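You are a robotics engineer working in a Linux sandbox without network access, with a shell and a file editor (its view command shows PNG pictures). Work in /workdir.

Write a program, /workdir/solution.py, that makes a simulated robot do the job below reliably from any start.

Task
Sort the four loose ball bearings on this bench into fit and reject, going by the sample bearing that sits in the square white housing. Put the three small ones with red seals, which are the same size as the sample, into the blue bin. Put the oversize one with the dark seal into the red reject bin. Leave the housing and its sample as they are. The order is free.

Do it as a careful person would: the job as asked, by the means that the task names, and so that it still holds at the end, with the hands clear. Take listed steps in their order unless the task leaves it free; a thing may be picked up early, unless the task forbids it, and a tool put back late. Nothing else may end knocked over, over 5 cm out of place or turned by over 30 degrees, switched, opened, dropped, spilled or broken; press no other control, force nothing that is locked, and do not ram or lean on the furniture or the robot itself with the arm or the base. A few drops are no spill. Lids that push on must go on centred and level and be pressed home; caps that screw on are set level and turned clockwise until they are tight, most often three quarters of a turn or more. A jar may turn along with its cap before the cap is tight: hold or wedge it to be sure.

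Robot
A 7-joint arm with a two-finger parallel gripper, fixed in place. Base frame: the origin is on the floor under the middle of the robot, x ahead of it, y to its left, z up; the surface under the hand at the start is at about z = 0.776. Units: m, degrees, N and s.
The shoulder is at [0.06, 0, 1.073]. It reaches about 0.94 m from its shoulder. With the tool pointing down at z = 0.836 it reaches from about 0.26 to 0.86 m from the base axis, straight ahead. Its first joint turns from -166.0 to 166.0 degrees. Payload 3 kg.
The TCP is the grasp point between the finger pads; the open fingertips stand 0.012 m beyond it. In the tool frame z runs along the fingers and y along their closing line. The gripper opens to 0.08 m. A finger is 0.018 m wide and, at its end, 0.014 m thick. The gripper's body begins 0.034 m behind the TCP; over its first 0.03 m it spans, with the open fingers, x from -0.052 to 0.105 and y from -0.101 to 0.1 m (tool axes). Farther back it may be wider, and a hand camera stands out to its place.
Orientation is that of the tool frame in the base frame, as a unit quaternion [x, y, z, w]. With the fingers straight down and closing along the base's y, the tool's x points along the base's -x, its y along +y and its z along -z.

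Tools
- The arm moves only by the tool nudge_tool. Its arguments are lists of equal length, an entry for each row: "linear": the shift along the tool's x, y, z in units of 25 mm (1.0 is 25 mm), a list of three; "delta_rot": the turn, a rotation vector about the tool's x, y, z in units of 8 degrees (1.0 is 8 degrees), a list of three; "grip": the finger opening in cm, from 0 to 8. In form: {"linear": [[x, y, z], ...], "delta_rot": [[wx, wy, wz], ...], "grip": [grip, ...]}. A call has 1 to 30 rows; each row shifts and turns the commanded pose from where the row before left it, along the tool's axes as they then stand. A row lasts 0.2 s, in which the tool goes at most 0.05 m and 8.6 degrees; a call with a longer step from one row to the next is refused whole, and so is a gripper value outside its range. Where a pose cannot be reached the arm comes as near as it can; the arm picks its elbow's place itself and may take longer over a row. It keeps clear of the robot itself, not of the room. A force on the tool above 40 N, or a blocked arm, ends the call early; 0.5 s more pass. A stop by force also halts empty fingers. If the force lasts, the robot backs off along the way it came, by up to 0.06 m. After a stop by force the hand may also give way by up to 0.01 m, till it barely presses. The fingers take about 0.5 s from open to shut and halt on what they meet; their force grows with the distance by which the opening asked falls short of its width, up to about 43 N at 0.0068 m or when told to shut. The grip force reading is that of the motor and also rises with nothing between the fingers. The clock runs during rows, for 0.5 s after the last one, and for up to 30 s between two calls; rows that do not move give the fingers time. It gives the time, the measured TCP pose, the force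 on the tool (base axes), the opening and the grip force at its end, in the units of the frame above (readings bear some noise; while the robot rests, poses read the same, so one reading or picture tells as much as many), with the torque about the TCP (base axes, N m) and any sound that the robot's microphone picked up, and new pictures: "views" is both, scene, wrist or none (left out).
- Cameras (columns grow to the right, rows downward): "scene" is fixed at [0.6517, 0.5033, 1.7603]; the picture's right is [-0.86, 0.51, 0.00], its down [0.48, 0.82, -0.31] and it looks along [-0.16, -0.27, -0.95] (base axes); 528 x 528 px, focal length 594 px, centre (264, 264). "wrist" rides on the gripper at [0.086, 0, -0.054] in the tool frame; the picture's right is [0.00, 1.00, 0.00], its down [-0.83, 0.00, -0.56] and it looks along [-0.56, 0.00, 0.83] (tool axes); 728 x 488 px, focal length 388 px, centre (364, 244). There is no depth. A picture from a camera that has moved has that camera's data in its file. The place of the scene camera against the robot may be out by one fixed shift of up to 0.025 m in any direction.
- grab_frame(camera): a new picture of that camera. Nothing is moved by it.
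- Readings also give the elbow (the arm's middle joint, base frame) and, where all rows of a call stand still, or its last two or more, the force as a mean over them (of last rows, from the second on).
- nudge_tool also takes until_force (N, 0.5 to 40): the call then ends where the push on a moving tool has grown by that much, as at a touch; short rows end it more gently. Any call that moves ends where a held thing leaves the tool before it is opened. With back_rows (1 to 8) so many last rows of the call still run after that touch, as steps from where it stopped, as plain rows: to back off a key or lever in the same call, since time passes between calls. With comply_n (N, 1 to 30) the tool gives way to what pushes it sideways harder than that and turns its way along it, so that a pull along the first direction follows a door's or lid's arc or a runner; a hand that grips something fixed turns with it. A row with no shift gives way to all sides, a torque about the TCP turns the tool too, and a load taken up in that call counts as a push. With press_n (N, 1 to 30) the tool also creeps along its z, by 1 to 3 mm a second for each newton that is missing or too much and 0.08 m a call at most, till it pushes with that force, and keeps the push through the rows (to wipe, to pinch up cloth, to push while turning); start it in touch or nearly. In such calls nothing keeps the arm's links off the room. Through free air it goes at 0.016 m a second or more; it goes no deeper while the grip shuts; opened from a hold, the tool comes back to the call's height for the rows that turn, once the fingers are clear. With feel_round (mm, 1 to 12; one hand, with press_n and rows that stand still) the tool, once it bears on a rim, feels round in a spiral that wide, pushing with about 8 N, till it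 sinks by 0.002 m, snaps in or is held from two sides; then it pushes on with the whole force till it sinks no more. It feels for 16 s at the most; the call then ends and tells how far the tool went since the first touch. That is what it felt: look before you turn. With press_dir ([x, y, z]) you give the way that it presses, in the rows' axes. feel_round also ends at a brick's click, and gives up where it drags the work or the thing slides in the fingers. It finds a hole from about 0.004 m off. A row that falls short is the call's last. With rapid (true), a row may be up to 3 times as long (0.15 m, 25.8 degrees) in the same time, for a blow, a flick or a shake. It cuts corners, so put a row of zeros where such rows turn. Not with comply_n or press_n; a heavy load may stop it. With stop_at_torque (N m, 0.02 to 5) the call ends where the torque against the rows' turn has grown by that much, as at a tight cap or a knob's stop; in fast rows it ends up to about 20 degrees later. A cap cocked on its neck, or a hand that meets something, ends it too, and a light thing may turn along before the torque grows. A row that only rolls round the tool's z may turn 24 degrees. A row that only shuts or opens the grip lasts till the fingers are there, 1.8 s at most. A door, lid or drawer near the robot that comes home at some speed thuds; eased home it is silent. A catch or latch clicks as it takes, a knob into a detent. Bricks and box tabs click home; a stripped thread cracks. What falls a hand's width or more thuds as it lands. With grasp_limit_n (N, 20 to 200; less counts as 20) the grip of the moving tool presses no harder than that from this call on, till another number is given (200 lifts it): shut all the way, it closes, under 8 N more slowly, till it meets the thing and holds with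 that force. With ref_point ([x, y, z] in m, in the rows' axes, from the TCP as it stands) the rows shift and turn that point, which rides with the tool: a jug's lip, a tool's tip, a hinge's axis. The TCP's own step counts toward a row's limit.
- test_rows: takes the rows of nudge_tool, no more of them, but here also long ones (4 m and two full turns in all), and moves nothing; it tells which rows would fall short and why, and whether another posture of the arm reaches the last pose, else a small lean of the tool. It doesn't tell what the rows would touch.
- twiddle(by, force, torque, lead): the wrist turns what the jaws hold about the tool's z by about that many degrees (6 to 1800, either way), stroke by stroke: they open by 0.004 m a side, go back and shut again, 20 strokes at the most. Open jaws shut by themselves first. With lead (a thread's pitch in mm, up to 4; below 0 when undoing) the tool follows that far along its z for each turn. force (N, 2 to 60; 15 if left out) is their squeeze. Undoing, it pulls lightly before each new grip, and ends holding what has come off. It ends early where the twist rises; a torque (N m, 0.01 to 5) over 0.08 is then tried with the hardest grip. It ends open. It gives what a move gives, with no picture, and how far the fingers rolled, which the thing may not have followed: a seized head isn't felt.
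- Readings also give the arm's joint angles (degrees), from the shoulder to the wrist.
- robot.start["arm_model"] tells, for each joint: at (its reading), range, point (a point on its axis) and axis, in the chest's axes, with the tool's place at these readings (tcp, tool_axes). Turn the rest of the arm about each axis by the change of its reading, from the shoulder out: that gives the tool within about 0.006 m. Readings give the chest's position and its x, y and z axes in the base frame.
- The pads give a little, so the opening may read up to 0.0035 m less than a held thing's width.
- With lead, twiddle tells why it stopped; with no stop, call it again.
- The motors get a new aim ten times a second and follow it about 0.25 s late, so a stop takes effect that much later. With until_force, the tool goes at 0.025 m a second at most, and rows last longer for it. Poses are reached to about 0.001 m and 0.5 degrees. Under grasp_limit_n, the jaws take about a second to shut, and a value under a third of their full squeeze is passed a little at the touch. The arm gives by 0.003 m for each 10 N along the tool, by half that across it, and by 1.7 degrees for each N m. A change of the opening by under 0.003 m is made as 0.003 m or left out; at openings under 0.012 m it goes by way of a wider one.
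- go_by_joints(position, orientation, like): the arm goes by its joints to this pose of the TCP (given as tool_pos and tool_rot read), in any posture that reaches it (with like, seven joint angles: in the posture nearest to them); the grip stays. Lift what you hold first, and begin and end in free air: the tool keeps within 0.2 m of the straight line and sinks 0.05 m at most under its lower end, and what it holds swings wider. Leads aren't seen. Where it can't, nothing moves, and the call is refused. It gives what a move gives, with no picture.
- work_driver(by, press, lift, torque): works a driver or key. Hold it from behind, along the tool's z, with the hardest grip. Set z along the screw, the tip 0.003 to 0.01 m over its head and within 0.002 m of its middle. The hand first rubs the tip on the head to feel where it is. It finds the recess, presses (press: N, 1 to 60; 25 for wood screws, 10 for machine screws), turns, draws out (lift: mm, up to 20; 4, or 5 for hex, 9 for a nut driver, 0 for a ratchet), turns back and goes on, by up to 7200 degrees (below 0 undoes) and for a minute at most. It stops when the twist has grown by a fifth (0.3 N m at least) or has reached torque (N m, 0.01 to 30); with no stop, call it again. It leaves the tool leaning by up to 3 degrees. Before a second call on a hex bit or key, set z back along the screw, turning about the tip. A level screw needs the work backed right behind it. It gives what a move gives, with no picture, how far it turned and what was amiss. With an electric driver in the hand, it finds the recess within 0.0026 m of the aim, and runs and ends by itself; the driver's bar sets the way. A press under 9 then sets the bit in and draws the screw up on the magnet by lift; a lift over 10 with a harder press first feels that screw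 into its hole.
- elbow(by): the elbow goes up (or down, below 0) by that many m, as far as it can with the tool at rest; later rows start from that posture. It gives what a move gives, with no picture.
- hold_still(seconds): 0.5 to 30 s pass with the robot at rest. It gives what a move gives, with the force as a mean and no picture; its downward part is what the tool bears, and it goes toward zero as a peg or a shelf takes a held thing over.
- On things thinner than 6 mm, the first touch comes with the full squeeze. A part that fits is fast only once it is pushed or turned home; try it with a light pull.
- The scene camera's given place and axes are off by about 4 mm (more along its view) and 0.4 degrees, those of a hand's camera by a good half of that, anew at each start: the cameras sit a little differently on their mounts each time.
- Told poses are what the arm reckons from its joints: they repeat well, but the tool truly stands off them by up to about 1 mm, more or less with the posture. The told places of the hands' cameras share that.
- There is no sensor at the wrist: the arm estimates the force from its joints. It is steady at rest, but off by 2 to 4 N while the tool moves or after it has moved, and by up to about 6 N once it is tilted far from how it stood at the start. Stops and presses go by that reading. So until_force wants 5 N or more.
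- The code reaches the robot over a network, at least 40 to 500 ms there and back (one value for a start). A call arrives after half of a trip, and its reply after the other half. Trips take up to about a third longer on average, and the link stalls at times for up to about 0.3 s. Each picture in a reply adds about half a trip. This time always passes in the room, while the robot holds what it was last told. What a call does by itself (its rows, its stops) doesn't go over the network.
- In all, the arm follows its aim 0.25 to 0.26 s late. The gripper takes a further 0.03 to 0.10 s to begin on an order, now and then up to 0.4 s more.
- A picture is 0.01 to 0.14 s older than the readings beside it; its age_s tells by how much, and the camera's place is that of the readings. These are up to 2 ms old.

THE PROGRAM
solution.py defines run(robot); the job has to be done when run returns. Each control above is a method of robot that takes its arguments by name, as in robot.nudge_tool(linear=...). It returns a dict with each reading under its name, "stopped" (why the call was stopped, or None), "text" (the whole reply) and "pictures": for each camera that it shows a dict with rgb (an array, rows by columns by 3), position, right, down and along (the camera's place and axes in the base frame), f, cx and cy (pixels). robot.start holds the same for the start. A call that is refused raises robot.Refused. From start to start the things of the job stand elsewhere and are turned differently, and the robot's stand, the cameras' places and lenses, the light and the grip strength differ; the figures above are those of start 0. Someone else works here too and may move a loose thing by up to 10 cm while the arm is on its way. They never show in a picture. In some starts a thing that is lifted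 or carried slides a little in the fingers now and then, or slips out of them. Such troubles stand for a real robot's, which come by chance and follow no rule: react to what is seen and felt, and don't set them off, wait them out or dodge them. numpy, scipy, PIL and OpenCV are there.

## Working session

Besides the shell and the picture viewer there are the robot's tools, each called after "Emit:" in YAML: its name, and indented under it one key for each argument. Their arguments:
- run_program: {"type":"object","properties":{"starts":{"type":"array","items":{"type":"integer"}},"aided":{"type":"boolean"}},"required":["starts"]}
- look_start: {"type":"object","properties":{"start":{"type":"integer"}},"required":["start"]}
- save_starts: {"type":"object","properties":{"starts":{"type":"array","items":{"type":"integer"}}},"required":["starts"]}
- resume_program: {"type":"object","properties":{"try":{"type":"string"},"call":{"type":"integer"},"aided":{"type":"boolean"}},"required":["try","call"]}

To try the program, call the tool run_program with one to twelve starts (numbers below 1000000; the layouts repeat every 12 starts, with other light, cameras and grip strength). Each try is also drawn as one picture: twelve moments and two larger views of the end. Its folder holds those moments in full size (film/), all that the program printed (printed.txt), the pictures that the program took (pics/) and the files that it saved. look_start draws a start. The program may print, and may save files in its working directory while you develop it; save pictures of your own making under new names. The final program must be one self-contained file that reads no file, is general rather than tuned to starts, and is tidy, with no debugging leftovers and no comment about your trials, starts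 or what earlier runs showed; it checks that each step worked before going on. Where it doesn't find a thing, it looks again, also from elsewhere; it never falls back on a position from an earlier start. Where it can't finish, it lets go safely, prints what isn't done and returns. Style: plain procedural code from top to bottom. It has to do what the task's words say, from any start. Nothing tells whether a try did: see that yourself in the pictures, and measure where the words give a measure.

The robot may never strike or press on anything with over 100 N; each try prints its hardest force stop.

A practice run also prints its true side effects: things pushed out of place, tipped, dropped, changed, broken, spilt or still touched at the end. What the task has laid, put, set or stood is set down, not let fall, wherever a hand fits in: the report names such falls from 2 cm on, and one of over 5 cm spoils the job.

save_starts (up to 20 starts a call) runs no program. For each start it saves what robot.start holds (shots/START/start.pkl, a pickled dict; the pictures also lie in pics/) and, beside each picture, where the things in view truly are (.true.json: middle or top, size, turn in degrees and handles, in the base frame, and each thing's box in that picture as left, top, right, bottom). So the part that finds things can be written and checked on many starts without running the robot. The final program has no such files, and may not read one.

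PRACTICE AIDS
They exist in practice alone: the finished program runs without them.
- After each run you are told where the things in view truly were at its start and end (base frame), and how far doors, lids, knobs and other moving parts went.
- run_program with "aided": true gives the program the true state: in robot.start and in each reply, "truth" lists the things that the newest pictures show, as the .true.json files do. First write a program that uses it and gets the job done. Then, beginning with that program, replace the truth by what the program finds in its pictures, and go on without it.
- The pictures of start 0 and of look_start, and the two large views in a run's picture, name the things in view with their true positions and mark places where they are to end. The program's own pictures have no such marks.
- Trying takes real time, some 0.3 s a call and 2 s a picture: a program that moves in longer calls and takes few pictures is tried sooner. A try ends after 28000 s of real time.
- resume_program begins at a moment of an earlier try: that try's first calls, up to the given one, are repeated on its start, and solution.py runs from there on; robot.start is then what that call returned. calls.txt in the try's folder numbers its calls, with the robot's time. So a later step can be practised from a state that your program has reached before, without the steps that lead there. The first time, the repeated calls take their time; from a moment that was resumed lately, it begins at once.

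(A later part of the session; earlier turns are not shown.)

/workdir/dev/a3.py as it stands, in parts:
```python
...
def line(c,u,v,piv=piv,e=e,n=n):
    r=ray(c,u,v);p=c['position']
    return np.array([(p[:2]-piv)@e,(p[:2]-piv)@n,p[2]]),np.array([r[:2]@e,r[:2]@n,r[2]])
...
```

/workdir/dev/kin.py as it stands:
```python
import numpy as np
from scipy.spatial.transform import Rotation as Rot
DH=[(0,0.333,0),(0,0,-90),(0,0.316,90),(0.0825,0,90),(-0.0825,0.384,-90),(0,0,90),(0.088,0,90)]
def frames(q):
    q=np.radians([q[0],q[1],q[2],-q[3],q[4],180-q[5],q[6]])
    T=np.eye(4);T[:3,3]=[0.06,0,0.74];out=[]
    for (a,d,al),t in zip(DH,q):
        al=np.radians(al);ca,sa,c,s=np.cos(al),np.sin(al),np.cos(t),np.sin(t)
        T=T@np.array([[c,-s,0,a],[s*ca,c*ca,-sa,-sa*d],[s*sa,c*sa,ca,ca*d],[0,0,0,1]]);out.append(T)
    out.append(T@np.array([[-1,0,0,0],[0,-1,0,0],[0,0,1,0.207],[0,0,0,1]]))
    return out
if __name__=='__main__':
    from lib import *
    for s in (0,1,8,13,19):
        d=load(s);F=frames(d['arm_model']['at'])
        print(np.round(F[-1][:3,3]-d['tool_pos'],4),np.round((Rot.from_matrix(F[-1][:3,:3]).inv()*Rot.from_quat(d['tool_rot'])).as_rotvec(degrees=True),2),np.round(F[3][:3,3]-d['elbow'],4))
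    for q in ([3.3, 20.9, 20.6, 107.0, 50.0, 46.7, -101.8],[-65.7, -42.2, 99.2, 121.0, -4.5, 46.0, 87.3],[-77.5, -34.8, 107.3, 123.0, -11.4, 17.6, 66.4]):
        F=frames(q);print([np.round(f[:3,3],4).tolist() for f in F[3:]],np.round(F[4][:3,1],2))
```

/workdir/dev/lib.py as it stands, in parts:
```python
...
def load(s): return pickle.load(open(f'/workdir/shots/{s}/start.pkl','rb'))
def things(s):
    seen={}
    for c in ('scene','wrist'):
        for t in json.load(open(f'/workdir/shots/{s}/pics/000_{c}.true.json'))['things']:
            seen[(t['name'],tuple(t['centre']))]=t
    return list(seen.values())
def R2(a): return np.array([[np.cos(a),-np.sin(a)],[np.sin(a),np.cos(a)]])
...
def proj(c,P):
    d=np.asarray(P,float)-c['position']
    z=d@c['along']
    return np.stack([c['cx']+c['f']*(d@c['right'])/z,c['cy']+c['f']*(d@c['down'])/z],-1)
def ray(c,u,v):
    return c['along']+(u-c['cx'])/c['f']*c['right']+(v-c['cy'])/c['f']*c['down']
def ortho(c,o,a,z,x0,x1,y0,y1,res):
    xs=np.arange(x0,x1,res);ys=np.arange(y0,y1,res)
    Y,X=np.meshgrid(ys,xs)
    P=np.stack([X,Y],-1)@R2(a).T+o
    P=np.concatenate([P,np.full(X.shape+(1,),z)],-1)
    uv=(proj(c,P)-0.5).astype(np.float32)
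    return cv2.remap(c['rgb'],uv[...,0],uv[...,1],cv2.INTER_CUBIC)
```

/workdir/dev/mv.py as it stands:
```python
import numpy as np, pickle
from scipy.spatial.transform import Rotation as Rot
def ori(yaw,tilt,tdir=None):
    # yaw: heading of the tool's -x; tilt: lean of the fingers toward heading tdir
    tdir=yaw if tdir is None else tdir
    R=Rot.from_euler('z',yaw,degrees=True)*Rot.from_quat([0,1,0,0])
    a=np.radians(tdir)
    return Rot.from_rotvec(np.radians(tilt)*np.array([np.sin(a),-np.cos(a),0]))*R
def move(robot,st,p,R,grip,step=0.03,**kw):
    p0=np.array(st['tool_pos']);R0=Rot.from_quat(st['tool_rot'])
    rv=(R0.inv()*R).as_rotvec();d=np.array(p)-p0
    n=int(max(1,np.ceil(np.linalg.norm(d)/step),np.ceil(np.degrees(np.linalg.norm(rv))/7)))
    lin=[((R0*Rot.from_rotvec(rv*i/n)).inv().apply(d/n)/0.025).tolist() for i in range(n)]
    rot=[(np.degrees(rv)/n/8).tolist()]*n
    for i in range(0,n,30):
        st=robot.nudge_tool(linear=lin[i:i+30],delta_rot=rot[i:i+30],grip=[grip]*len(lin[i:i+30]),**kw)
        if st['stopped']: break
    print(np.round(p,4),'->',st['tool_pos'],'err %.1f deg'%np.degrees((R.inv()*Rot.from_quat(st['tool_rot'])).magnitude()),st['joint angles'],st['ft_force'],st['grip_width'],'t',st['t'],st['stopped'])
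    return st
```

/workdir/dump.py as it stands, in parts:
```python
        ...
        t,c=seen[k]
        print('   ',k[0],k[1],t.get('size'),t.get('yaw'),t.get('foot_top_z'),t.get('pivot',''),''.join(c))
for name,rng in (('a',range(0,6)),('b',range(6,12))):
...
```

View /tmp/o.png

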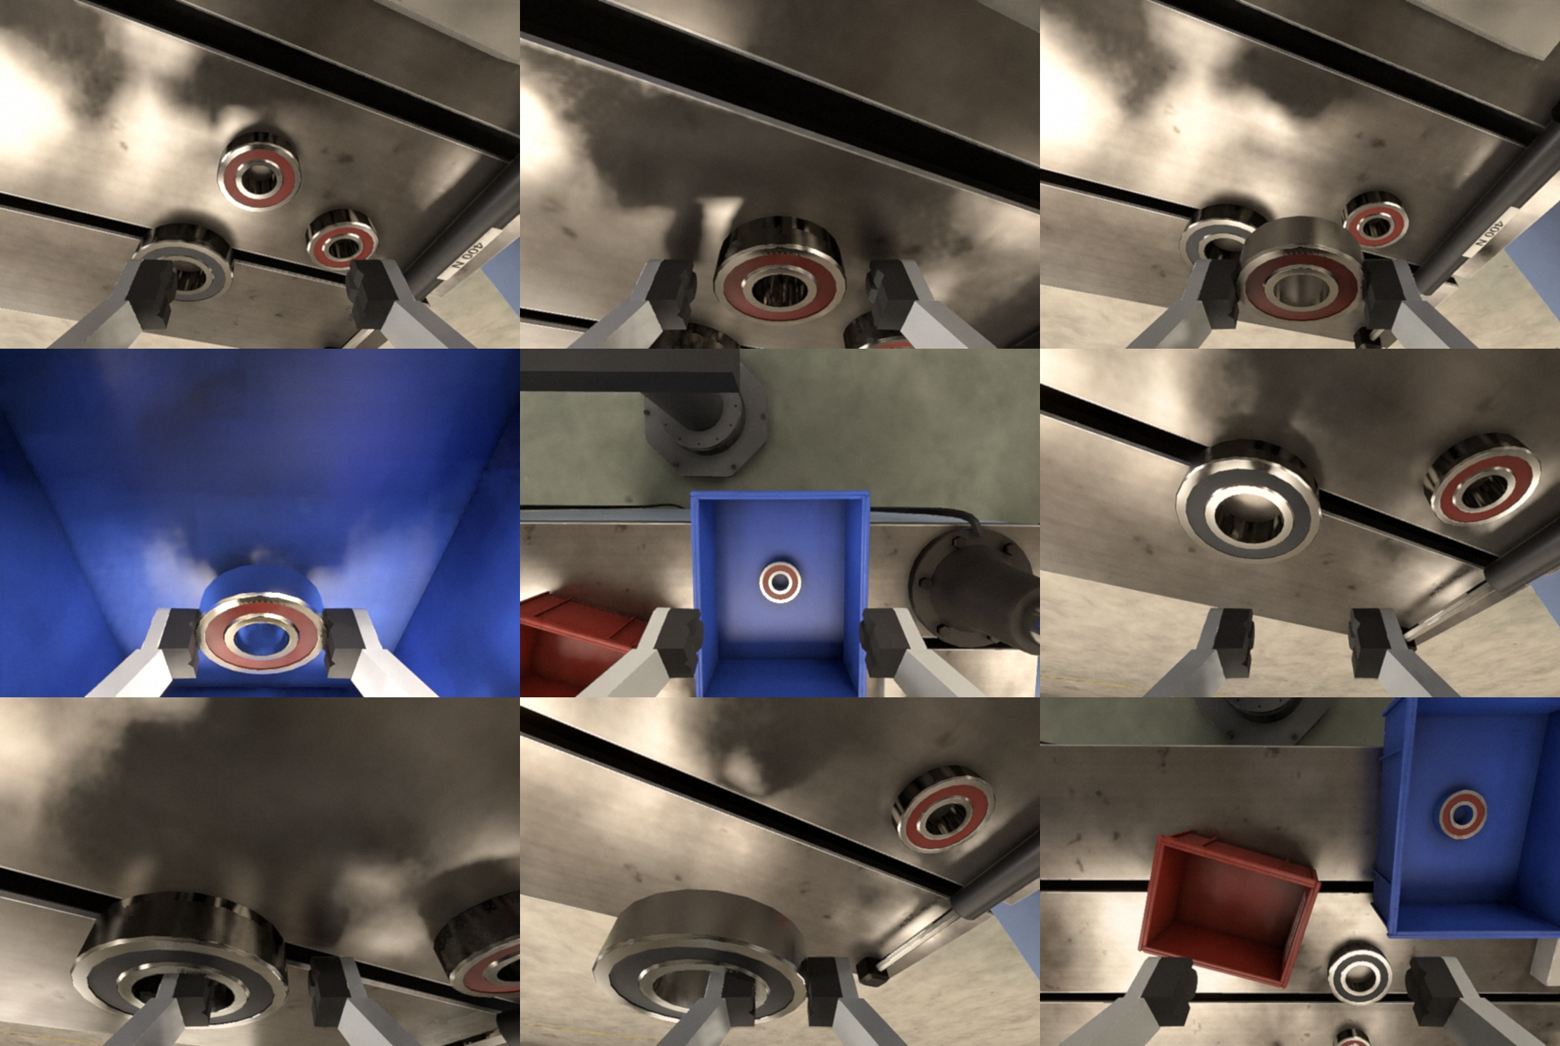

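```bash
cd /workdir; sed 's/^    print(np.round.*$/    if st["stopped"]: print("STOP",st["stopped"][:50],st["t"],st["tool_pos"])/' dev/mv.py > solution.py; cat >> solution.py <<'E'
def run(robot):
    st=robot.start
    def go(p,R,g,**k):
        nonlocal st
        st=move(robot,st,p,R,g,**k)
    def where():
        return [t for t in st['truth'] if 'large' in t['name']][0]
    R=ori(25,10);y=R.apply([0,1,0])
    go(np.array(st['tool_pos'])+[0,0,0.12],Rot.from_quat(st['tool_rot']),8)
    go((0.5,0.27,1.2),R,8)
    for k in range(2):
        go((0.62,0.33,0.92),R,3.6,views='both')
        b=np.array(where()['centre'][:2]+[0.795])+0.0255*y
        go(b+[0,0,0.06],R,3.6)
        go(b,R,3.6,until_force=6)
        st=robot.nudge_tool(linear=[[0,0,0]],delta_rot=[[0,0,0]],grip=[0])
        go(b+[0,0,0.08],R,0,views='wrist')
        for p in ((0.65,0.3,0.88),(0.75,0.36,0.88))*3:
            if st['stopped']: break
            t=where();print(st['t'],st['grip_width'],st['finger_force'],np.round(Rot.from_quat(st['tool_rot']).inv().apply(np.array(t['centre'])-st['tool_pos']),4),t['tilt'])
            go(p,R,0,views='wrist')
        if not st['stopped']: break
        print(where())
E
```

```text
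(no output)
```

Emit:
run_program:
  starts: [12,24,36,48]
  aided: true

```text
start 12: the program ran to its end; ended at 25 s after 13 calls; force stops 0; side effects: bearing l is still touched; picture: runs/005_start12/film.png
truly, at the start (base frame, m): small ball bearing middle [0.692, 0.186, 0.783], turned -5.0 degrees; parts bin middle [0.407, 0.274, 0.81], turned -89.0 degrees; large ball bearing middle [0.779, 0.362, 0.784], turned -32.0 degrees; reject bin middle [0.494, 0.055, 0.806], turned -17.0 degrees; small ball bearing middle [0.718, 0.457, 0.783], turned 158.0 degrees; small ball bearing middle [0.685, 0.386, 0.783], turned -173.0 degrees; second bench front tapping arm housing middle [0.609, -0.042, 1.095], turned to 0.0 degrees (shut -110.0, open 110.0)
truly, at the end (base frame, m): small ball bearing middle [0.692, 0.186, 0.783], turned -5.0 degrees; parts bin middle [0.407, 0.274, 0.81], turned -89.0 degrees; large ball bearing middle [0.762, 0.338, 0.87], turned -31.0 degrees; reject bin middle [0.494, 0.055, 0.806], turned -17.0 degrees; small ball bearing middle [0.718, 0.457, 0.783], turned 158.0 degrees; small ball bearing middle [0.685, 0.386, 0.783], turned -173.0 degrees; gas spring middle [0.739, 0.53, 0.787], turned 2.0 degrees; bearing housing middle [0.55, 0.43, 0.788], turned 0.0 degrees; shop rag middle [0.776, 0.077, 0.788], its own corners [[0.811, 0.145, 0.793], [0.853, 0.061, 0.777], [0.73, 0.047, 0.777], [0.7, 0.096, 0.777]], 36% lying open; second bench rear tapping arm housing middle [0.646, 0.629, 1.095], turned to 0.0 degrees (shut -110.0, open 110.0); second bench rear tapping arm power switch middle [0.514, 0.549, 1.19], turned to 0.0 degrees (shut 0.0, open 90.0)
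truly, parts that move: second bench front tapping arm housing turns from -110 (shut) to 110 (open) degrees: 0 at the start, 0 to 0 on the way, 0 at the end; second bench rear tapping arm power switch turns from 0 (shut) to 90 (open) degrees: 0 at the start, 0 to 0 on the way, 0 at the end; second bench rear tapping arm housing turns from -110 (shut) to 110 (open) degrees: 0 at the start, 0 to 0 on the way, 0 at the end; first housing bearing slides from 0 (shut) to 12 (open) mm: 0 at the start, 0 to 0 on the way, 0 at the end
15.0 0.0186 30.0 [ 0.0004 -0.0255  0.0096] 0
16.7 0.0186 30.2 [ 0.0012 -0.026   0.01  ] 0
18.2 0.0186 29.7 [ 0.0011 -0.0257  0.0095] 0
19.7 0.0186 30.1 [ 0.0009 -0.0259  0.0095] 0
21.2 0.0186 30.3 [ 0.0014 -0.0255  0.0095] 0
23.0 0.0186 30.2 [ 0.0011 -0.0259  0.0094] 0

start 24: the program ran to its end; ended at 28 s after 13 calls; force stops 0; side effects: bearing l is still touched; picture: runs/005_start24/film.png
truly, at the start (base frame, m): small ball bearing middle [0.692, 0.186, 0.783], turned -5.0 degrees; parts bin middle [0.407, 0.274, 0.81], turned -89.0 degrees; large ball bearing middle [0.779, 0.362, 0.784], turned -32.0 degrees; reject bin middle [0.494, 0.055, 0.806], turned -17.0 degrees; small ball bearing middle [0.718, 0.457, 0.783], turned 158.0 degrees; small ball bearing middle [0.685, 0.386, 0.783], turned -173.0 degrees; second bench rear tapping arm power switch middle [0.514, 0.549, 1.19], turned to 0.0 degrees (shut 0.0, open 90.0); first housing bearing middle [0.55, 0.43, 0.805], slid to 0.0 (shut 0.0, open 0.012); bearing housing middle [0.55, 0.43, 0.788], turned 0.0 degrees; second bench rear tapping arm housing middle [0.646, 0.629, 1.095], turned to 0.0 degrees (shut -110.0, open 110.0)
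truly, at the end (base frame, m): small ball bearing middle [0.692, 0.186, 0.783], turned -5.0 degrees; parts bin middle [0.407, 0.274, 0.81], turned -89.0 degrees; large ball bearing middle [0.762, 0.337, 0.86], turned -35.0 degrees; reject bin middle [0.494, 0.055, 0.806], turned -17.0 degrees; small ball bearing middle [0.718, 0.457, 0.783], turned 158.0 degrees; small ball bearing middle [0.685, 0.386, 0.783], turned -173.0 degrees; gas spring middle [0.739, 0.53, 0.787], turned 2.0 degrees; first housing bearing middle [0.55, 0.43, 0.805], slid to 0.0 (shut 0.0, open 0.012); bearing housing middle [0.55, 0.43, 0.788], turned 0.0 degrees; shop rag middle [0.776, 0.077, 0.788], its own corners [[0.811, 0.145, 0.793], [0.853, 0.061, 0.777], [0.73, 0.047, 0.777], [0.7, 0.096, 0.777]], 36% lying open; second bench rear tapping arm housing middle [0.646, 0.629, 1.095], turned to 0.0 degrees (shut -110.0, open 110.0); second bench rear tapping arm power switch middle [0.514, 0.549, 1.19], turned to 0.0 degrees (shut 0.0, open 90.0)
truly, parts that move: second bench rear tapping arm power switch turns from 0 (shut) to 90 (open) degrees: 0 at the start, 0 to 0 on the way, 0 at the end; first housing bearing slides from 0 (shut) to 12 (open) mm: 0 at the start, 0 to 0 on the way, 0 at the end; second bench rear tapping arm housing turns from -110 (shut) to 110 (open) degrees: 0 at the start, 0 to 0 on the way, 0 at the end; second bench front tapping arm housing turns from -110 (shut) to 110 (open) degrees: 0 at the start, 0 to 0 on the way, 0 at the end; second bench front tapping arm power switch turns from 0 (shut) to 90 (open) degrees: 0 at the start, 0 to 0 on the way, 0 at the end
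16.0 0.0186 22.4 [ 0.0001 -0.0259  0.0115] 0
18.2 0.0186 23.1 [ 0.0005 -0.026   0.0112] 0
20.0 0.0186 22.8 [-0.0003 -0.0263  0.0112] 0
21.9 0.0186 23.0 [ 0.0009 -0.0266  0.0119] 0
23.7 0.0179 22.8 [ 0.0017 -0.0266  0.0192] 1
25.6 0.0179 23.0 [ 0.0021 -0.0263  0.0193] 2

start 36: the program ran to its end; ended at 26 s after 13 calls; force stops 0; side effects: bearing l is still touched; picture: runs/005_start36/film.png
truly, at the start (base frame, m): small ball bearing middle [0.692, 0.186, 0.783], turned -5.0 degrees; parts bin middle [0.407, 0.274, 0.81], turned -89.0 degrees; large ball bearing middle [0.779, 0.362, 0.784], turned -32.0 degrees; reject bin middle [0.494, 0.055, 0.806], turned -17.0 degrees; small ball bearing middle [0.718, 0.457, 0.783], turned 158.0 degrees; small ball bearing middle [0.685, 0.386, 0.783], turned -173.0 degrees; second bench rear tapping arm power switch middle [0.514, 0.549, 1.19], turned to 0.0 degrees (shut 0.0, open 90.0); first housing bearing middle [0.55, 0.43, 0.805], slid to 0.0 (shut 0.0, open 0.012); bearing housing middle [0.55, 0.43, 0.788], turned 0.0 degrees; second bench rear tapping arm housing middle [0.646, 0.629, 1.095], turned to 0.0 degrees (shut -110.0, open 110.0); second bench front tapping arm housing middle [0.609, -0.042, 1.095], turned to 0.0 degrees (shut -110.0, open 110.0)
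truly, at the end (base frame, m): small ball bearing middle [0.692, 0.186, 0.783], turned -5.0 degrees; parts bin middle [0.407, 0.274, 0.81], turned -89.0 degrees; large ball bearing middle [0.763, 0.336, 0.87], turned -32.0 degrees; reject bin middle [0.494, 0.055, 0.806], turned -17.0 degrees; small ball bearing middle [0.718, 0.457, 0.783], turned 158.0 degrees; small ball bearing middle [0.685, 0.386, 0.783], turned -173.0 degrees; gas spring middle [0.739, 0.53, 0.787], turned 2.0 degrees; bearing housing middle [0.55, 0.43, 0.788], turned 0.0 degrees; shop rag middle [0.776, 0.077, 0.788], its own corners [[0.811, 0.145, 0.793], [0.853, 0.061, 0.777], [0.73, 0.047, 0.777], [0.7, 0.096, 0.777]], 36% lying open; second bench rear tapping arm housing middle [0.646, 0.629, 1.095], turned to 0.0 degrees (shut -110.0, open 110.0); second bench front tapping arm elbow middle [0.823, 0.156, 1.24], turned to -0.0 degrees (shut -77.0, open 223.0); second bench rear tapping arm power switch middle [0.514, 0.549, 1.19], turned to 0.0 degrees (shut 0.0, open 90.0)
truly, parts that move: second bench rear tapping arm power switch turns from 0 (shut) to 90 (open) degrees: 0 at the start, 0 to 0 on the way, 0 at the end; first housing bearing slides from 0 (shut) to 12 (open) mm: 0 at the start, 0 to 0 on the way, 0 at the end; second bench rear tapping arm housing turns from -110 (shut) to 110 (open) degrees: 0 at the start, 0 to 0 on the way, 0 at the end; second bench front tapping arm housing turns from -110 (shut) to 110 (open) degrees: 0 at the start, 0 to 0 on the way, 0 at the end; second bench front tapping arm elbow turns from -77 (shut) to 223 (open) degrees: -0 at the start, -0 to -0 on the way, -0 at the end; second bench front tapping arm power switch turns from 0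 (shut) to 90 (open) degrees: 0 at the start, 0 to 0 on the way, 0 at the end
14.7 0.0187 23.9 [ 0.0006 -0.0275  0.0104] 1
16.6 0.0187 24.0 [ 0.0011 -0.0272  0.0101] 0
18.4 0.0187 24.1 [ 0.0003 -0.0269  0.0105] 0
20.2 0.0187 24.0 [ 0.0007 -0.0275  0.0097] 0
21.9 0.0187 24.6 [ 0.0012 -0.0271  0.0095] 1
23.8 0.0187 24.0 [ 0.0008 -0.0271  0.0099] 0

start 48: the program ran to its end; ended at 26 s after 13 calls; force stops 0; side effects: bearing l is still touched; picture: runs/005_start48/film.png
truly, at the start (base frame, m): small ball bearing middle [0.692, 0.186, 0.783], turned -5.0 degrees; parts bin middle [0.407, 0.274, 0.81], turned -89.0 degrees; large ball bearing middle [0.779, 0.362, 0.784], turned -32.0 degrees; reject bin middle [0.494, 0.055, 0.806], turned -17.0 degrees; small ball bearing middle [0.718, 0.457, 0.783], turned 158.0 degrees; small ball bearing middle [0.685, 0.386, 0.783], turned -173.0 degrees; second bench front tapping arm housing middle [0.609, -0.042, 1.095], turned to 0.0 degrees (shut -110.0, open 110.0); second bench front tapping arm power switch middle [0.498, -0.15, 1.19], turned to 0.0 degrees (shut 0.0, open 90.0); second bench rear tapping arm power switch middle [0.514, 0.549, 1.19], turned to 0.0 degrees (shut 0.0, open 90.0); second bench front tapping arm elbow middle [0.823, 0.156, 1.24], turned to -0.0 degrees (shut -77.0, open 223.0); first housing bearing middle [0.55, 0.43, 0.805], slid to 0.0 (shut 0.0, open 0.012); bearing housing middle [0.55, 0.43, 0.788], turned 0.0 degrees
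truly, at the end (base frame, m): small ball bearing middle [0.692, 0.186, 0.783], turned -5.0 degrees; parts bin middle [0.407, 0.274, 0.81], turned -89.0 degrees; large ball bearing middle [0.762, 0.336, 0.87], turned -32.0 degrees; reject bin middle [0.494, 0.055, 0.806], turned -17.0 degrees; small ball bearing middle [0.718, 0.457, 0.783], turned 158.0 degrees; small ball bearing middle [0.685, 0.386, 0.783], turned -173.0 degrees; gas spring middle [0.739, 0.53, 0.787], turned 2.0 degrees; first housing bearing middle [0.55, 0.43, 0.805], slid to 0.0 (shut 0.0, open 0.012); bearing housing middle [0.55, 0.43, 0.788], turned 0.0 degrees; second bench right drawer middle [0.755, 0.346, 0.602], slid to 0.0 (shut 0.0, open 0.38); shop rag middle [0.776, 0.077, 0.788], its own corners [[0.811, 0.145, 0.793], [0.853, 0.061, 0.777], [0.73, 0.047, 0.777], [0.7, 0.096, 0.777]], 36% lying open; second bench rear tapping arm housing middle [0.646, 0.629, 1.095], turned to 0.0 degrees (shut -110.0, open 110.0); second bench front tapping arm elbow middle [0.823, 0.156, 1.24], turned to -0.0 degrees (shut -77.0, open 223.0); second bench rear tapping arm power switch middle [0.514, 0.549, 1.19], turned to 0.0 degrees (shut 0.0, open 90.0)
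truly, parts that move: second bench front tapping arm housing turns from -110 (shut) to 110 (open) degrees: 0 at the start, 0 to 0 on the way, 0 at the end; second bench front tapping arm power switch turns from 0 (shut) to 90 (open) degrees: 0 at the start, 0 to 0 on the way, 0 at the end; second bench rear tapping arm power switch turns from 0 (shut) to 90 (open) degrees: 0 at the start, 0 to 0 on the way, 0 at the end; second bench front tapping arm elbow turns from -77 (shut) to 223 (open) degrees: -0 at the start, -0 to -0 on the way, -0 at the end; first housing bearing slides from 0 (shut) to 12 (open) mm: 0 at the start, 0 to 0 on the way, 0 at the end; second bench rear tapping arm housing turns from -110 (shut) to 110 (open) degrees: 0 at the start, 0 to 0 on the way, 0 at the end; second bench right drawer slides from 0 (shut) to 380 (open) mm: 0 at the start, 0 to 0 on the way, 0 at the end
14.7 0.0186 32.6 [ 0.0011 -0.0265  0.0106] 0
16.7 0.0186 32.8 [ 0.0002 -0.0267  0.0098] 0
18.5 0.0186 32.5 [ 0.0004 -0.0269  0.01  ] 0
20.4 0.0186 33.3 [ 0.0008 -0.0259  0.0101] 0
22.2 0.0186 33.0 [ 0.0007 -0.0267  0.0105] 0
24.0 0.0186 33.4 [ 0.0015 -0.027   0.0105] 0
```

```bash
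cd /workdir/dev; cat > a6.py <<'E'
from lib import *
from kin import frames
ARM=[(2,0,0,-0.22,0.062),(2,0,0,-0.16,0.062),(2,0,0,-0.1,0.06),(2,0.04,0.03,-0.04,0.06),(2,0.0825,0.02,0,0.057),(2,0.0825,0.06,0,0.057),
(3,0,0,0.02,0.057),(3,0,0,0.06,0.057),(3,-0.04,0.04,0.03,0.06),(3,-0.0825,0.09,0,0.06),
(4,0,0,-0.24,0.058),(4,0,0.015,-0.2,0.056),(4,0,0.05,-0.165,0.046),(4,0,0.075,-0.125,0.042),(4,0,0.088,-0.085,0.04),(4,0,0.088,-0.045,0.044),(4,0,0.086,0,0.048),(4,0,0.045,0,0.05),
(5,0,0,0.008,0.053),(5,0.045,0.012,0.005,0.053),(7,0,0,-0.245,0.048),(7,0,0,-0.215,0.047),(7,0,0,-0.185,0.047),(7,0,0,-0.155,0.046),(7,0,0,-0.13,0.046),(7,0,-0.06,-0.128,0.032)]
im=Image.new('RGB',(528*3,528*2))
for i,s in enumerate((1,2,5,9,10,6)):
    d=load(s);c=d['pictures']['scene'];F=frames(d['arm_model']['at']);a=c['rgb'].copy()
    m=np.zeros(a.shape[:2],np.uint8)
    for k,x,y,z,r in ARM:
        p=(F[k]@[x,y,z,1])[:3]
        v=np.random.randn(600,3);v/=np.linalg.norm(v,axis=1)[:,None]
        cv2.fillConvexPoly(m,cv2.convexHull(proj(c,p+r*v).astype(np.int32)),1)
    cv2.drawContours(a,cv2.findContours(m,cv2.RETR_LIST,cv2.CHAIN_APPROX_NONE)[0],-1,(255,0,255))
    im.paste(Image.fromarray(a),((i%3)*528,(i//3)*528))
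im.resize((1350,900)).save('/tmp/o.png')
P=pickle.load(open('../runs/004_start0/side.pkl','rb'))
ims=[]
for k,nm,z in ((6,'parts',0.844),(13,'reject',0.836),(13,'reject',0.776)):
    t=[t for t in P[k][3] if nm in t['name']][0]
    a=ortho(P[k][2]['wrist'],np.array(t['centre'][:2]),np.radians(t['yaw']),z,-0.1,0.1,-0.11,0.11,0.0004).copy()
    for u in np.arange(-0.1,0.101,0.01):
        cv2.line(a,(int((u+0.11)/0.0004),245),(int((u+0.11)/0.0004),255),(255,255,0));cv2.line(a,(270,int((u+0.1)/0.0004)),(280,int((u+0.1)/0.0004)),(255,255,0))
    ims.append(a)
Image.fromarray(np.hstack(ims)).save('/tmp/o2.png')
# ring radii
for k,nm,z,idx in ((0,'small',0.790,2),(7,'large',0.793,0)):
    t=[t for t in P[k][3] if nm in t['name']][idx]
    a=ortho(P[k][2]['wrist'],np.array(t['centre'][:2]),0,z,-0.05,0.05,-0.05,0.05,0.00025).astype(np.float32)
    best=max(((np.abs(np.diff(cv2.warpPolar(a[...,1],(180,90),(200+dx,200+dy),180,cv2.INTER_LINEAR).mean(0)))**2).sum(),dx,dy) for dx in range(-14,15) for dy in range(-14,15))
    pol=np.median(cv2.warpPolar(a,(180,90),(200+best[1],200+best[2]),180,cv2.INTER_LINEAR),0)
    print(nm,best[1]/4,best[2]/4,' '.join('%.1f:%d/%d'%(r/4,pol[r,0],pol[r,1]) for r in range(32 if nm=='small' else 60,104 if nm=='small' else 152,2)))
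E
python3 a6.py
```

```text
small 1.25 3.25 8.0:29/24 8.5:29/25 9.0:32/27 9.5:69/61 10.0:102/94 10.5:133/123 11.0:137/126 11.5:136/125 12.0:138/125 12.5:146/132 13.0:153/128 13.5:125/93 14.0:120/76 14.5:123/72 15.0:122/69 15.5:123/69 16.0:123/69 16.5:123/69 17.0:123/69 17.5:122/69 18.0:120/69 18.5:118/69 19.0:111/68 19.5:112/81 20.0:131/108 20.5:146/131 21.0:149/136 21.5:144/132 22.0:141/129 22.5:154/142 23.0:152/140 23.5:138/125 24.0:112/101 24.5:100/89 25.0:100/90 25.5:100/89
large 1.75 3.5 15.0:31/25 15.5:30/25 16.0:33/28 16.5:35/29 17.0:50/43 17.5:126/116 18.0:188/174 18.5:196/183 19.0:191/177 19.5:187/173 20.0:187/172 20.5:182/168 21.0:181/167 21.5:179/166 22.0:151/140 22.5:108/100 23.0:86/80 23.5:80/74 24.0:77/71 24.5:76/72 25.0:75/70 25.5:74/70 26.0:74/69 26.5:73/69 27.0:72/68 27.5:73/69 28.0:72/69 28.5:72/67 29.0:72/68 29.5:71/68 30.0:71/67 30.5:69/64 31.0:79/72 31.5:114/103 32.0:128/114 32.5:132/119 33.0:132/120 33.5:130/118 34.0:129/116 34.5:129/116 35.0:129/116 35.5:126/114 36.0:121/109 36.5:118/106 37.0:108/98 37.5:101/90
```

View /tmp/o.png

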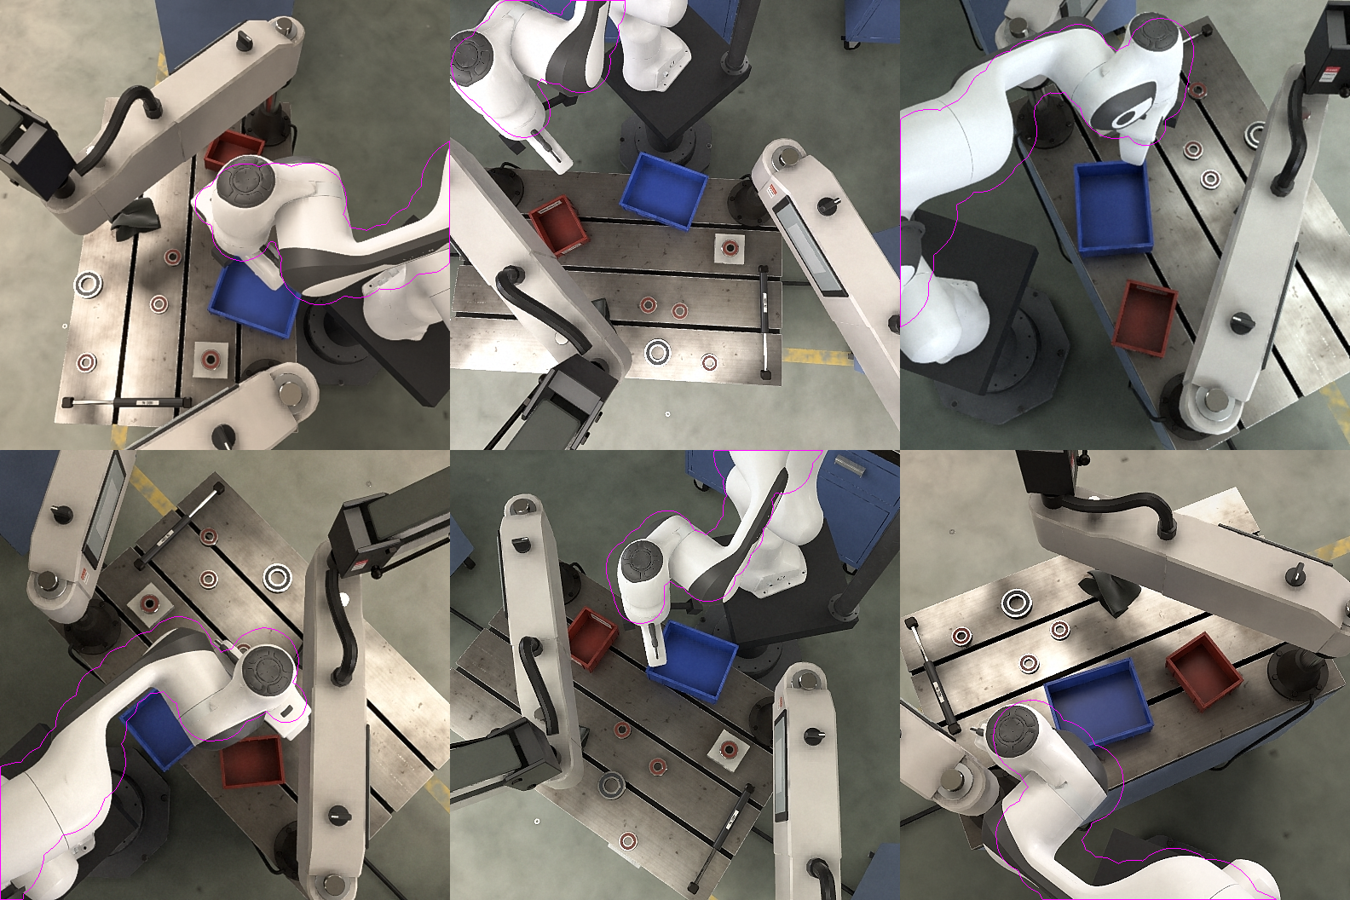

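View /tmp/o2.png

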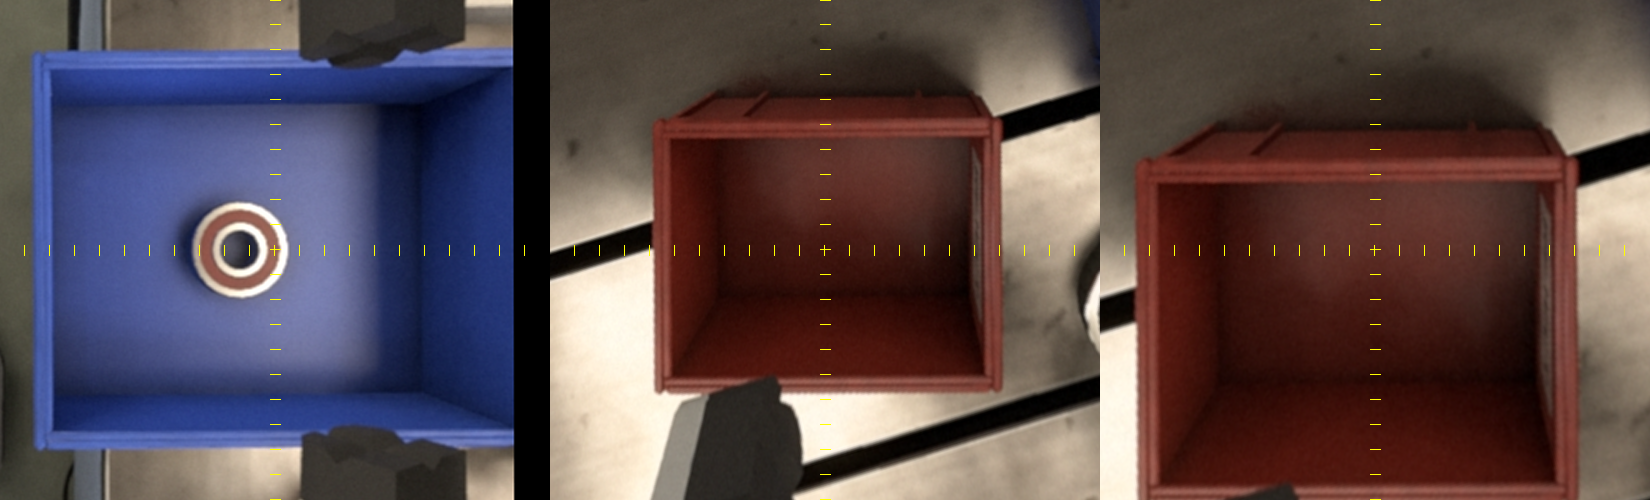

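Emit:
save_starts:
  starts: [20,21,22,23,24,25,26,27,28,29,30,31,32,33,34,35,36,37,38,39]

```text
shots/20: start.pkl, pics/000_scene.true.json, pics/000_wrist.true.json
shots/21: start.pkl, pics/000_scene.true.json, pics/000_wrist.true.json
shots/22: start.pkl, pics/000_scene.true.json, pics/000_wrist.true.json
shots/23: start.pkl, pics/000_scene.true.json, pics/000_wrist.true.json
shots/24: start.pkl, pics/000_scene.true.json, pics/000_wrist.true.json
shots/25: start.pkl, pics/000_scene.true.json, pics/000_wrist.true.json
shots/26: start.pkl, pics/000_scene.true.json, pics/000_wrist.true.json
shots/27: start.pkl, pics/000_scene.true.json, pics/000_wrist.true.json
shots/28: start.pkl, pics/000_scene.true.json, pics/000_wrist.true.json
shots/29: start.pkl, pics/000_scene.true.json, pics/000_wrist.true.json
shots/30: start.pkl, pics/000_scene.true.json, pics/000_wrist.true.json
shots/31: start.pkl, pics/000_scene.true.json, pics/000_wrist.true.json
shots/32: start.pkl, pics/000_scene.true.json, pics/000_wrist.true.json
shots/33: start.pkl, pics/000_scene.true.json, pics/000_wrist.true.json
shots/34: start.pkl, pics/000_scene.true.json, pics/000_wrist.true.json
shots/35: start.pkl, pics/000_scene.true.json, pics/000_wrist.true.json
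shots/36: start.pkl, pics/000_scene.true.json, pics/000_wrist.true.json
shots/37: start.pkl, pics/000_scene.true.json, pics/000_wrist.true.json
shots/38: start.pkl, pics/000_scene.true.json, pics/000_wrist.true.json
shots/39: start.pkl, pics/000_scene.true.json, pics/000_wrist.true.json
```

Emit:
save_starts:
  starts: [40,41,42,43,44,45,46,47,48,49,50,51,52,53,54,55,56,57,58,59]

```text
shots/40: start.pkl, pics/000_scene.true.json, pics/000_wrist.true.json
shots/41: start.pkl, pics/000_scene.true.json, pics/000_wrist.true.json
shots/42: start.pkl, pics/000_scene.true.json, pics/000_wrist.true.json
shots/43: start.pkl, pics/000_scene.true.json, pics/000_wrist.true.json
shots/44: start.pkl, pics/000_scene.true.json, pics/000_wrist.true.json
shots/45: start.pkl, pics/000_scene.true.json, pics/000_wrist.true.json
shots/46: start.pkl, pics/000_scene.true.json, pics/000_wrist.true.json
shots/47: start.pkl, pics/000_scene.true.json, pics/000_wrist.true.json
shots/48: start.pkl, pics/000_scene.true.json, pics/000_wrist.true.json
shots/49: start.pkl, pics/000_scene.true.json, pics/000_wrist.true.json
shots/50: start.pkl, pics/000_scene.true.json, pics/000_wrist.true.json
shots/51: start.pkl, pics/000_scene.true.json, pics/000_wrist.true.json
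shots/52: start.pkl, pics/000_scene.true.json, pics/000_wrist.true.json
shots/53: start.pkl, pics/000_scene.true.json, pics/000_wrist.true.json
shots/54: start.pkl, pics/000_scene.true.json, pics/000_wrist.true.json
shots/55: start.pkl, pics/000_scene.true.json, pics/000_wrist.true.json
shots/56: start.pkl, pics/000_scene.true.json, pics/000_wrist.true.json
shots/57: start.pkl, pics/000_scene.true.json, pics/000_wrist.true.json
shots/58: start.pkl, pics/000_scene.true.json, pics/000_wrist.true.json
shots/59: start.pkl, pics/000_scene.true.json, pics/000_wrist.true.json
```

```bash
cd /workdir/dev; cat > a7.py <<'E'
from lib import *
from scipy.spatial.transform import Rotation as Rot
G=[];zs=set()
for s in range(60):
    d=load(s);w=d['pictures']['wrist'];G.append(np.log(cv2.GaussianBlur(w['rgb'].mean(2).astype(np.float32),(0,0),0.7)+10))
    zs|={t['foot_top_z'][0] for t in things(s) if 'foot_top_z' in t}
    R=Rot.from_quat(d['tool_rot'])
    if s<3: print(R.inv().apply(w['position']-d['tool_pos']),R.inv().apply(w['along']))
print(zs, min(load(s)['tool_pos'][2] for s in range(60)),max(load(s)['tool_pos'][2] for s in range(60)),max(np.hypot(load(s)['tool_pos'][0]-.06,load(s)['tool_pos'][1]) for s in range(60)))
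out=[]
for box in ((150,375,205,440),(525,375,580,440)):
    T=G[1][box[1]-8:box[3],box[0]:box[2]]
    for it in range(2):
        sh=[]
        for g in G:
            r=cv2.matchTemplate(g[box[1]-8-25:box[3]+25,box[0]-25:box[2]+25],T,cv2.TM_CCOEFF_NORMED)
            y,x=np.unravel_index(r.argmax(),r.shape);sh.append((x-25,y-25))
        sh=np.array(sh,float);sh-=sh.mean(0)
        A=np.median([cv2.warpAffine(g,np.float32([[1,0,-a],[0,1,-b]]),(728,488)) for g,(a,b) in zip(G,sh)],0).astype(np.float32)
        T=A[box[1]-8:box[3],box[0]:box[2]]
    print(sh.std(0),np.abs(sh).max(0),sh[0])
    x0=box[0]-45
    a=cv2.resize(np.clip((np.exp(A[335:475,x0:x0+140])-10)*1.4,0,255).astype(np.uint8),None,fx=5,fy=5,interpolation=cv2.INTER_CUBIC);a=np.dstack([a]*3).copy()
    for u in range((x0+9)//10*10,x0+140,10):
        cv2.putText(a,str(u),((u-x0)*5-10,10),0,0.35,(255,0,0))
        for v in range(340,475,10): cv2.circle(a,((u-x0)*5,(v-335)*5),1,(255,0,0));cv2.putText(a,str(v),(0,(v-335)*5+3),0,0.35,(255,0,0))
    out.append(a)
Image.fromarray(np.hstack(out)).save('/tmp/o.png')
E
python3 a7.py
```

```text
[ 0.0861  0.0003 -0.055 ] [-5.640e-01 -1.000e-04  8.258e-01]
[ 0.0854      0.0004104  -0.05519929] [-5.62800000e-01 -5.32015468e-05  8.26601547e-01]
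[ 0.08578963  0.0004     -0.05527169] [-5.60745077e-01  2.00000000e-04  8.28023145e-01]
{0.776} 1.056 1.1606 0.5332260777568929
[8.10425128 8.90896864] [23.23333333 22.78333333] [4.76666667 6.78333333]
[8.3334     8.61295858] [21.43333333 17.48333333] [-2.56666667  7.48333333]
```

View /tmp/o.png

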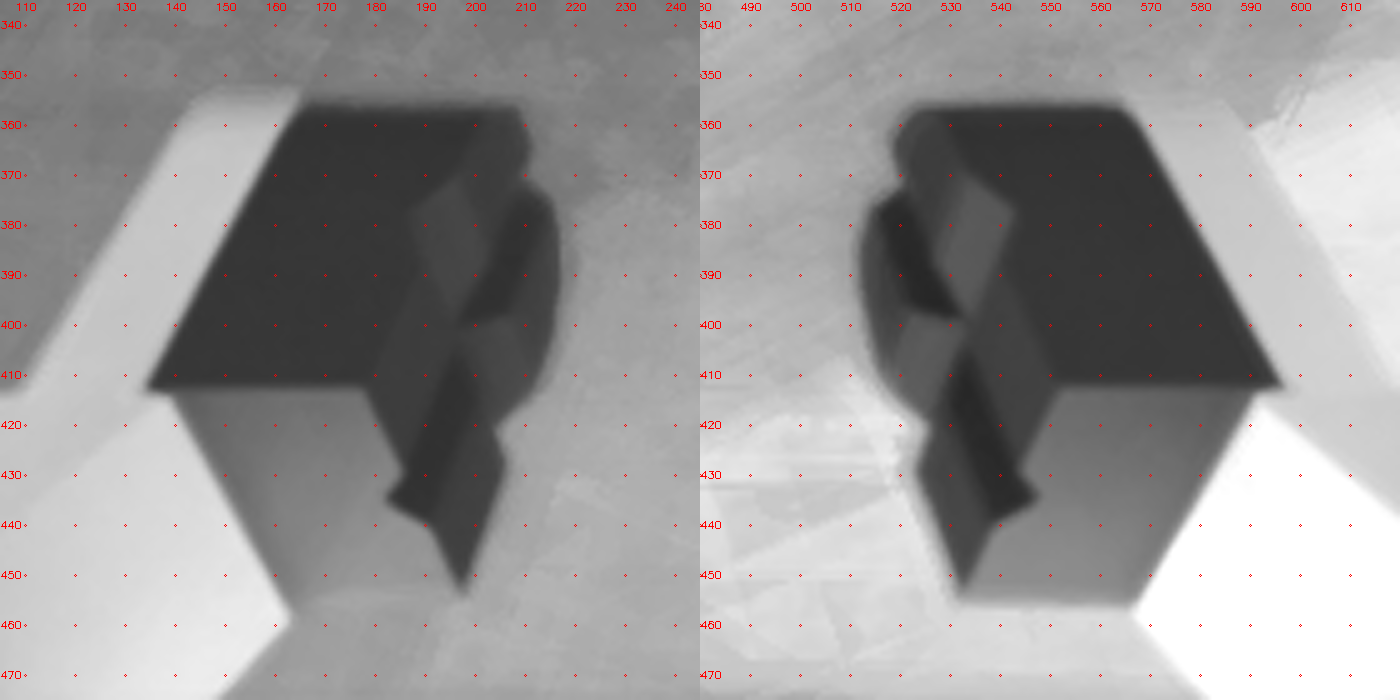

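```bash
cd /workdir/dev; cat > a8.py <<'E'
from lib import *
for s,u,v in ((2,334,75),(10,465,188),(11,482,125),(3,325,465),(7,152,68),(0,527,85)):
    c=load(s)['pictures']['scene'];r=ray(c,u,v);print(s,np.round(c['position']+r*(0.75-c['position'][2])/r[2],3))
# colour statistics inside / outside the bins
for cam in ('scene','wrist'):
  for nm,ch in (('parts',2),('reject',0)):
    ins=[];outs=[]
    for s in range(60):
        c=load(s)['pictures'][cam];T=[t for t in things(s) if nm in t['name']]
        if not T: continue
        t=T[0];sx,sy,sz=t['size']
        P=np.array([[*(R2(np.radians(t['yaw']))@[a*sx/2,b*sy/2]+t['centre'][:2]),z] for a in(-1,1) for b in(-1,1) for z in t['foot_top_z']])
        if ((P-c['position'])@c['along']).min()<0.05: continue
        m=np.zeros(c['rgb'].shape[:2],np.uint8);cv2.fillConvexPoly(m,cv2.convexHull(proj(c,P).astype(np.int32)),1)
        I=cv2.GaussianBlur(c['rgb'].astype(np.float32),(0,0),1)
        k=np.log((I[...,ch]+8)/(I[...,1]+8))
        a=k[cv2.erode(m,np.ones((13,13)))>0];b=k[cv2.dilate(m,np.ones((31,31)))==0]
        if len(a)>500: ins.append(np.percentile(a,[25,50,90]));outs.append(np.percentile(b,[50,99,99.9]))
    print(cam,nm,'in',np.round(np.percentile(ins,[5,50,100],axis=0),2).tolist(),'out',np.round(np.percentile(outs,[0,50,90,100],axis=0),2).tolist())
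im=Image.new('RGB',(528*4,528*2))
for i,s in enumerate((21,26,31,37,44,50,55,58)): im.paste(Image.fromarray(load(s)['pictures']['scene']['rgb']),((i%4)*528,(i//4)*528))
im.resize((1500,750)).save('/tmp/o.png')
E
python3 a8.py
```

```text
2 [-0.157  0.175  0.75 ]
10 [-0.176  0.196  0.75 ]
11 [-0.169  0.187  0.75 ]
3 [-0.183  0.163  0.75 ]
7 [-0.171  0.163  0.75 ]
0 [-0.152  0.166  0.75 ]
scene parts in [[0.01, 0.4, 0.58], [0.59, 0.61, 0.65], [0.66, 0.67, 0.77]] out [[-0.15, -0.04, 0.0], [-0.08, 0.16, 0.28], [-0.05, 0.31, 0.33], [-0.04, 0.32, 0.34]]
scene reject in [[0.14, 0.46, 0.61], [0.63, 0.68, 0.83], [0.84, 0.88, 1.12]] out [[-0.04, 0.03, 0.15], [0.02, 0.09, 0.33], [0.04, 0.13, 0.46], [0.11, 0.2, 0.53]]
wrist parts in [[0.39, 0.47, 0.74], [0.53, 0.61, 0.82], [0.66, 0.7, 0.96]] out [[-0.14, -0.02, 0.03], [-0.08, 0.18, 0.2], [-0.05, 0.2, 0.63], [-0.02, 0.23, 0.72]]
wrist reject in [[0.04, 0.05, 0.6], [0.57, 0.79, 1.08], [0.89, 0.95, 1.28]] out [[-0.09, 0.02, 0.16], [0.03, 0.13, 0.43], [0.05, 0.18, 0.61], [0.09, 0.29, 0.75]]
```

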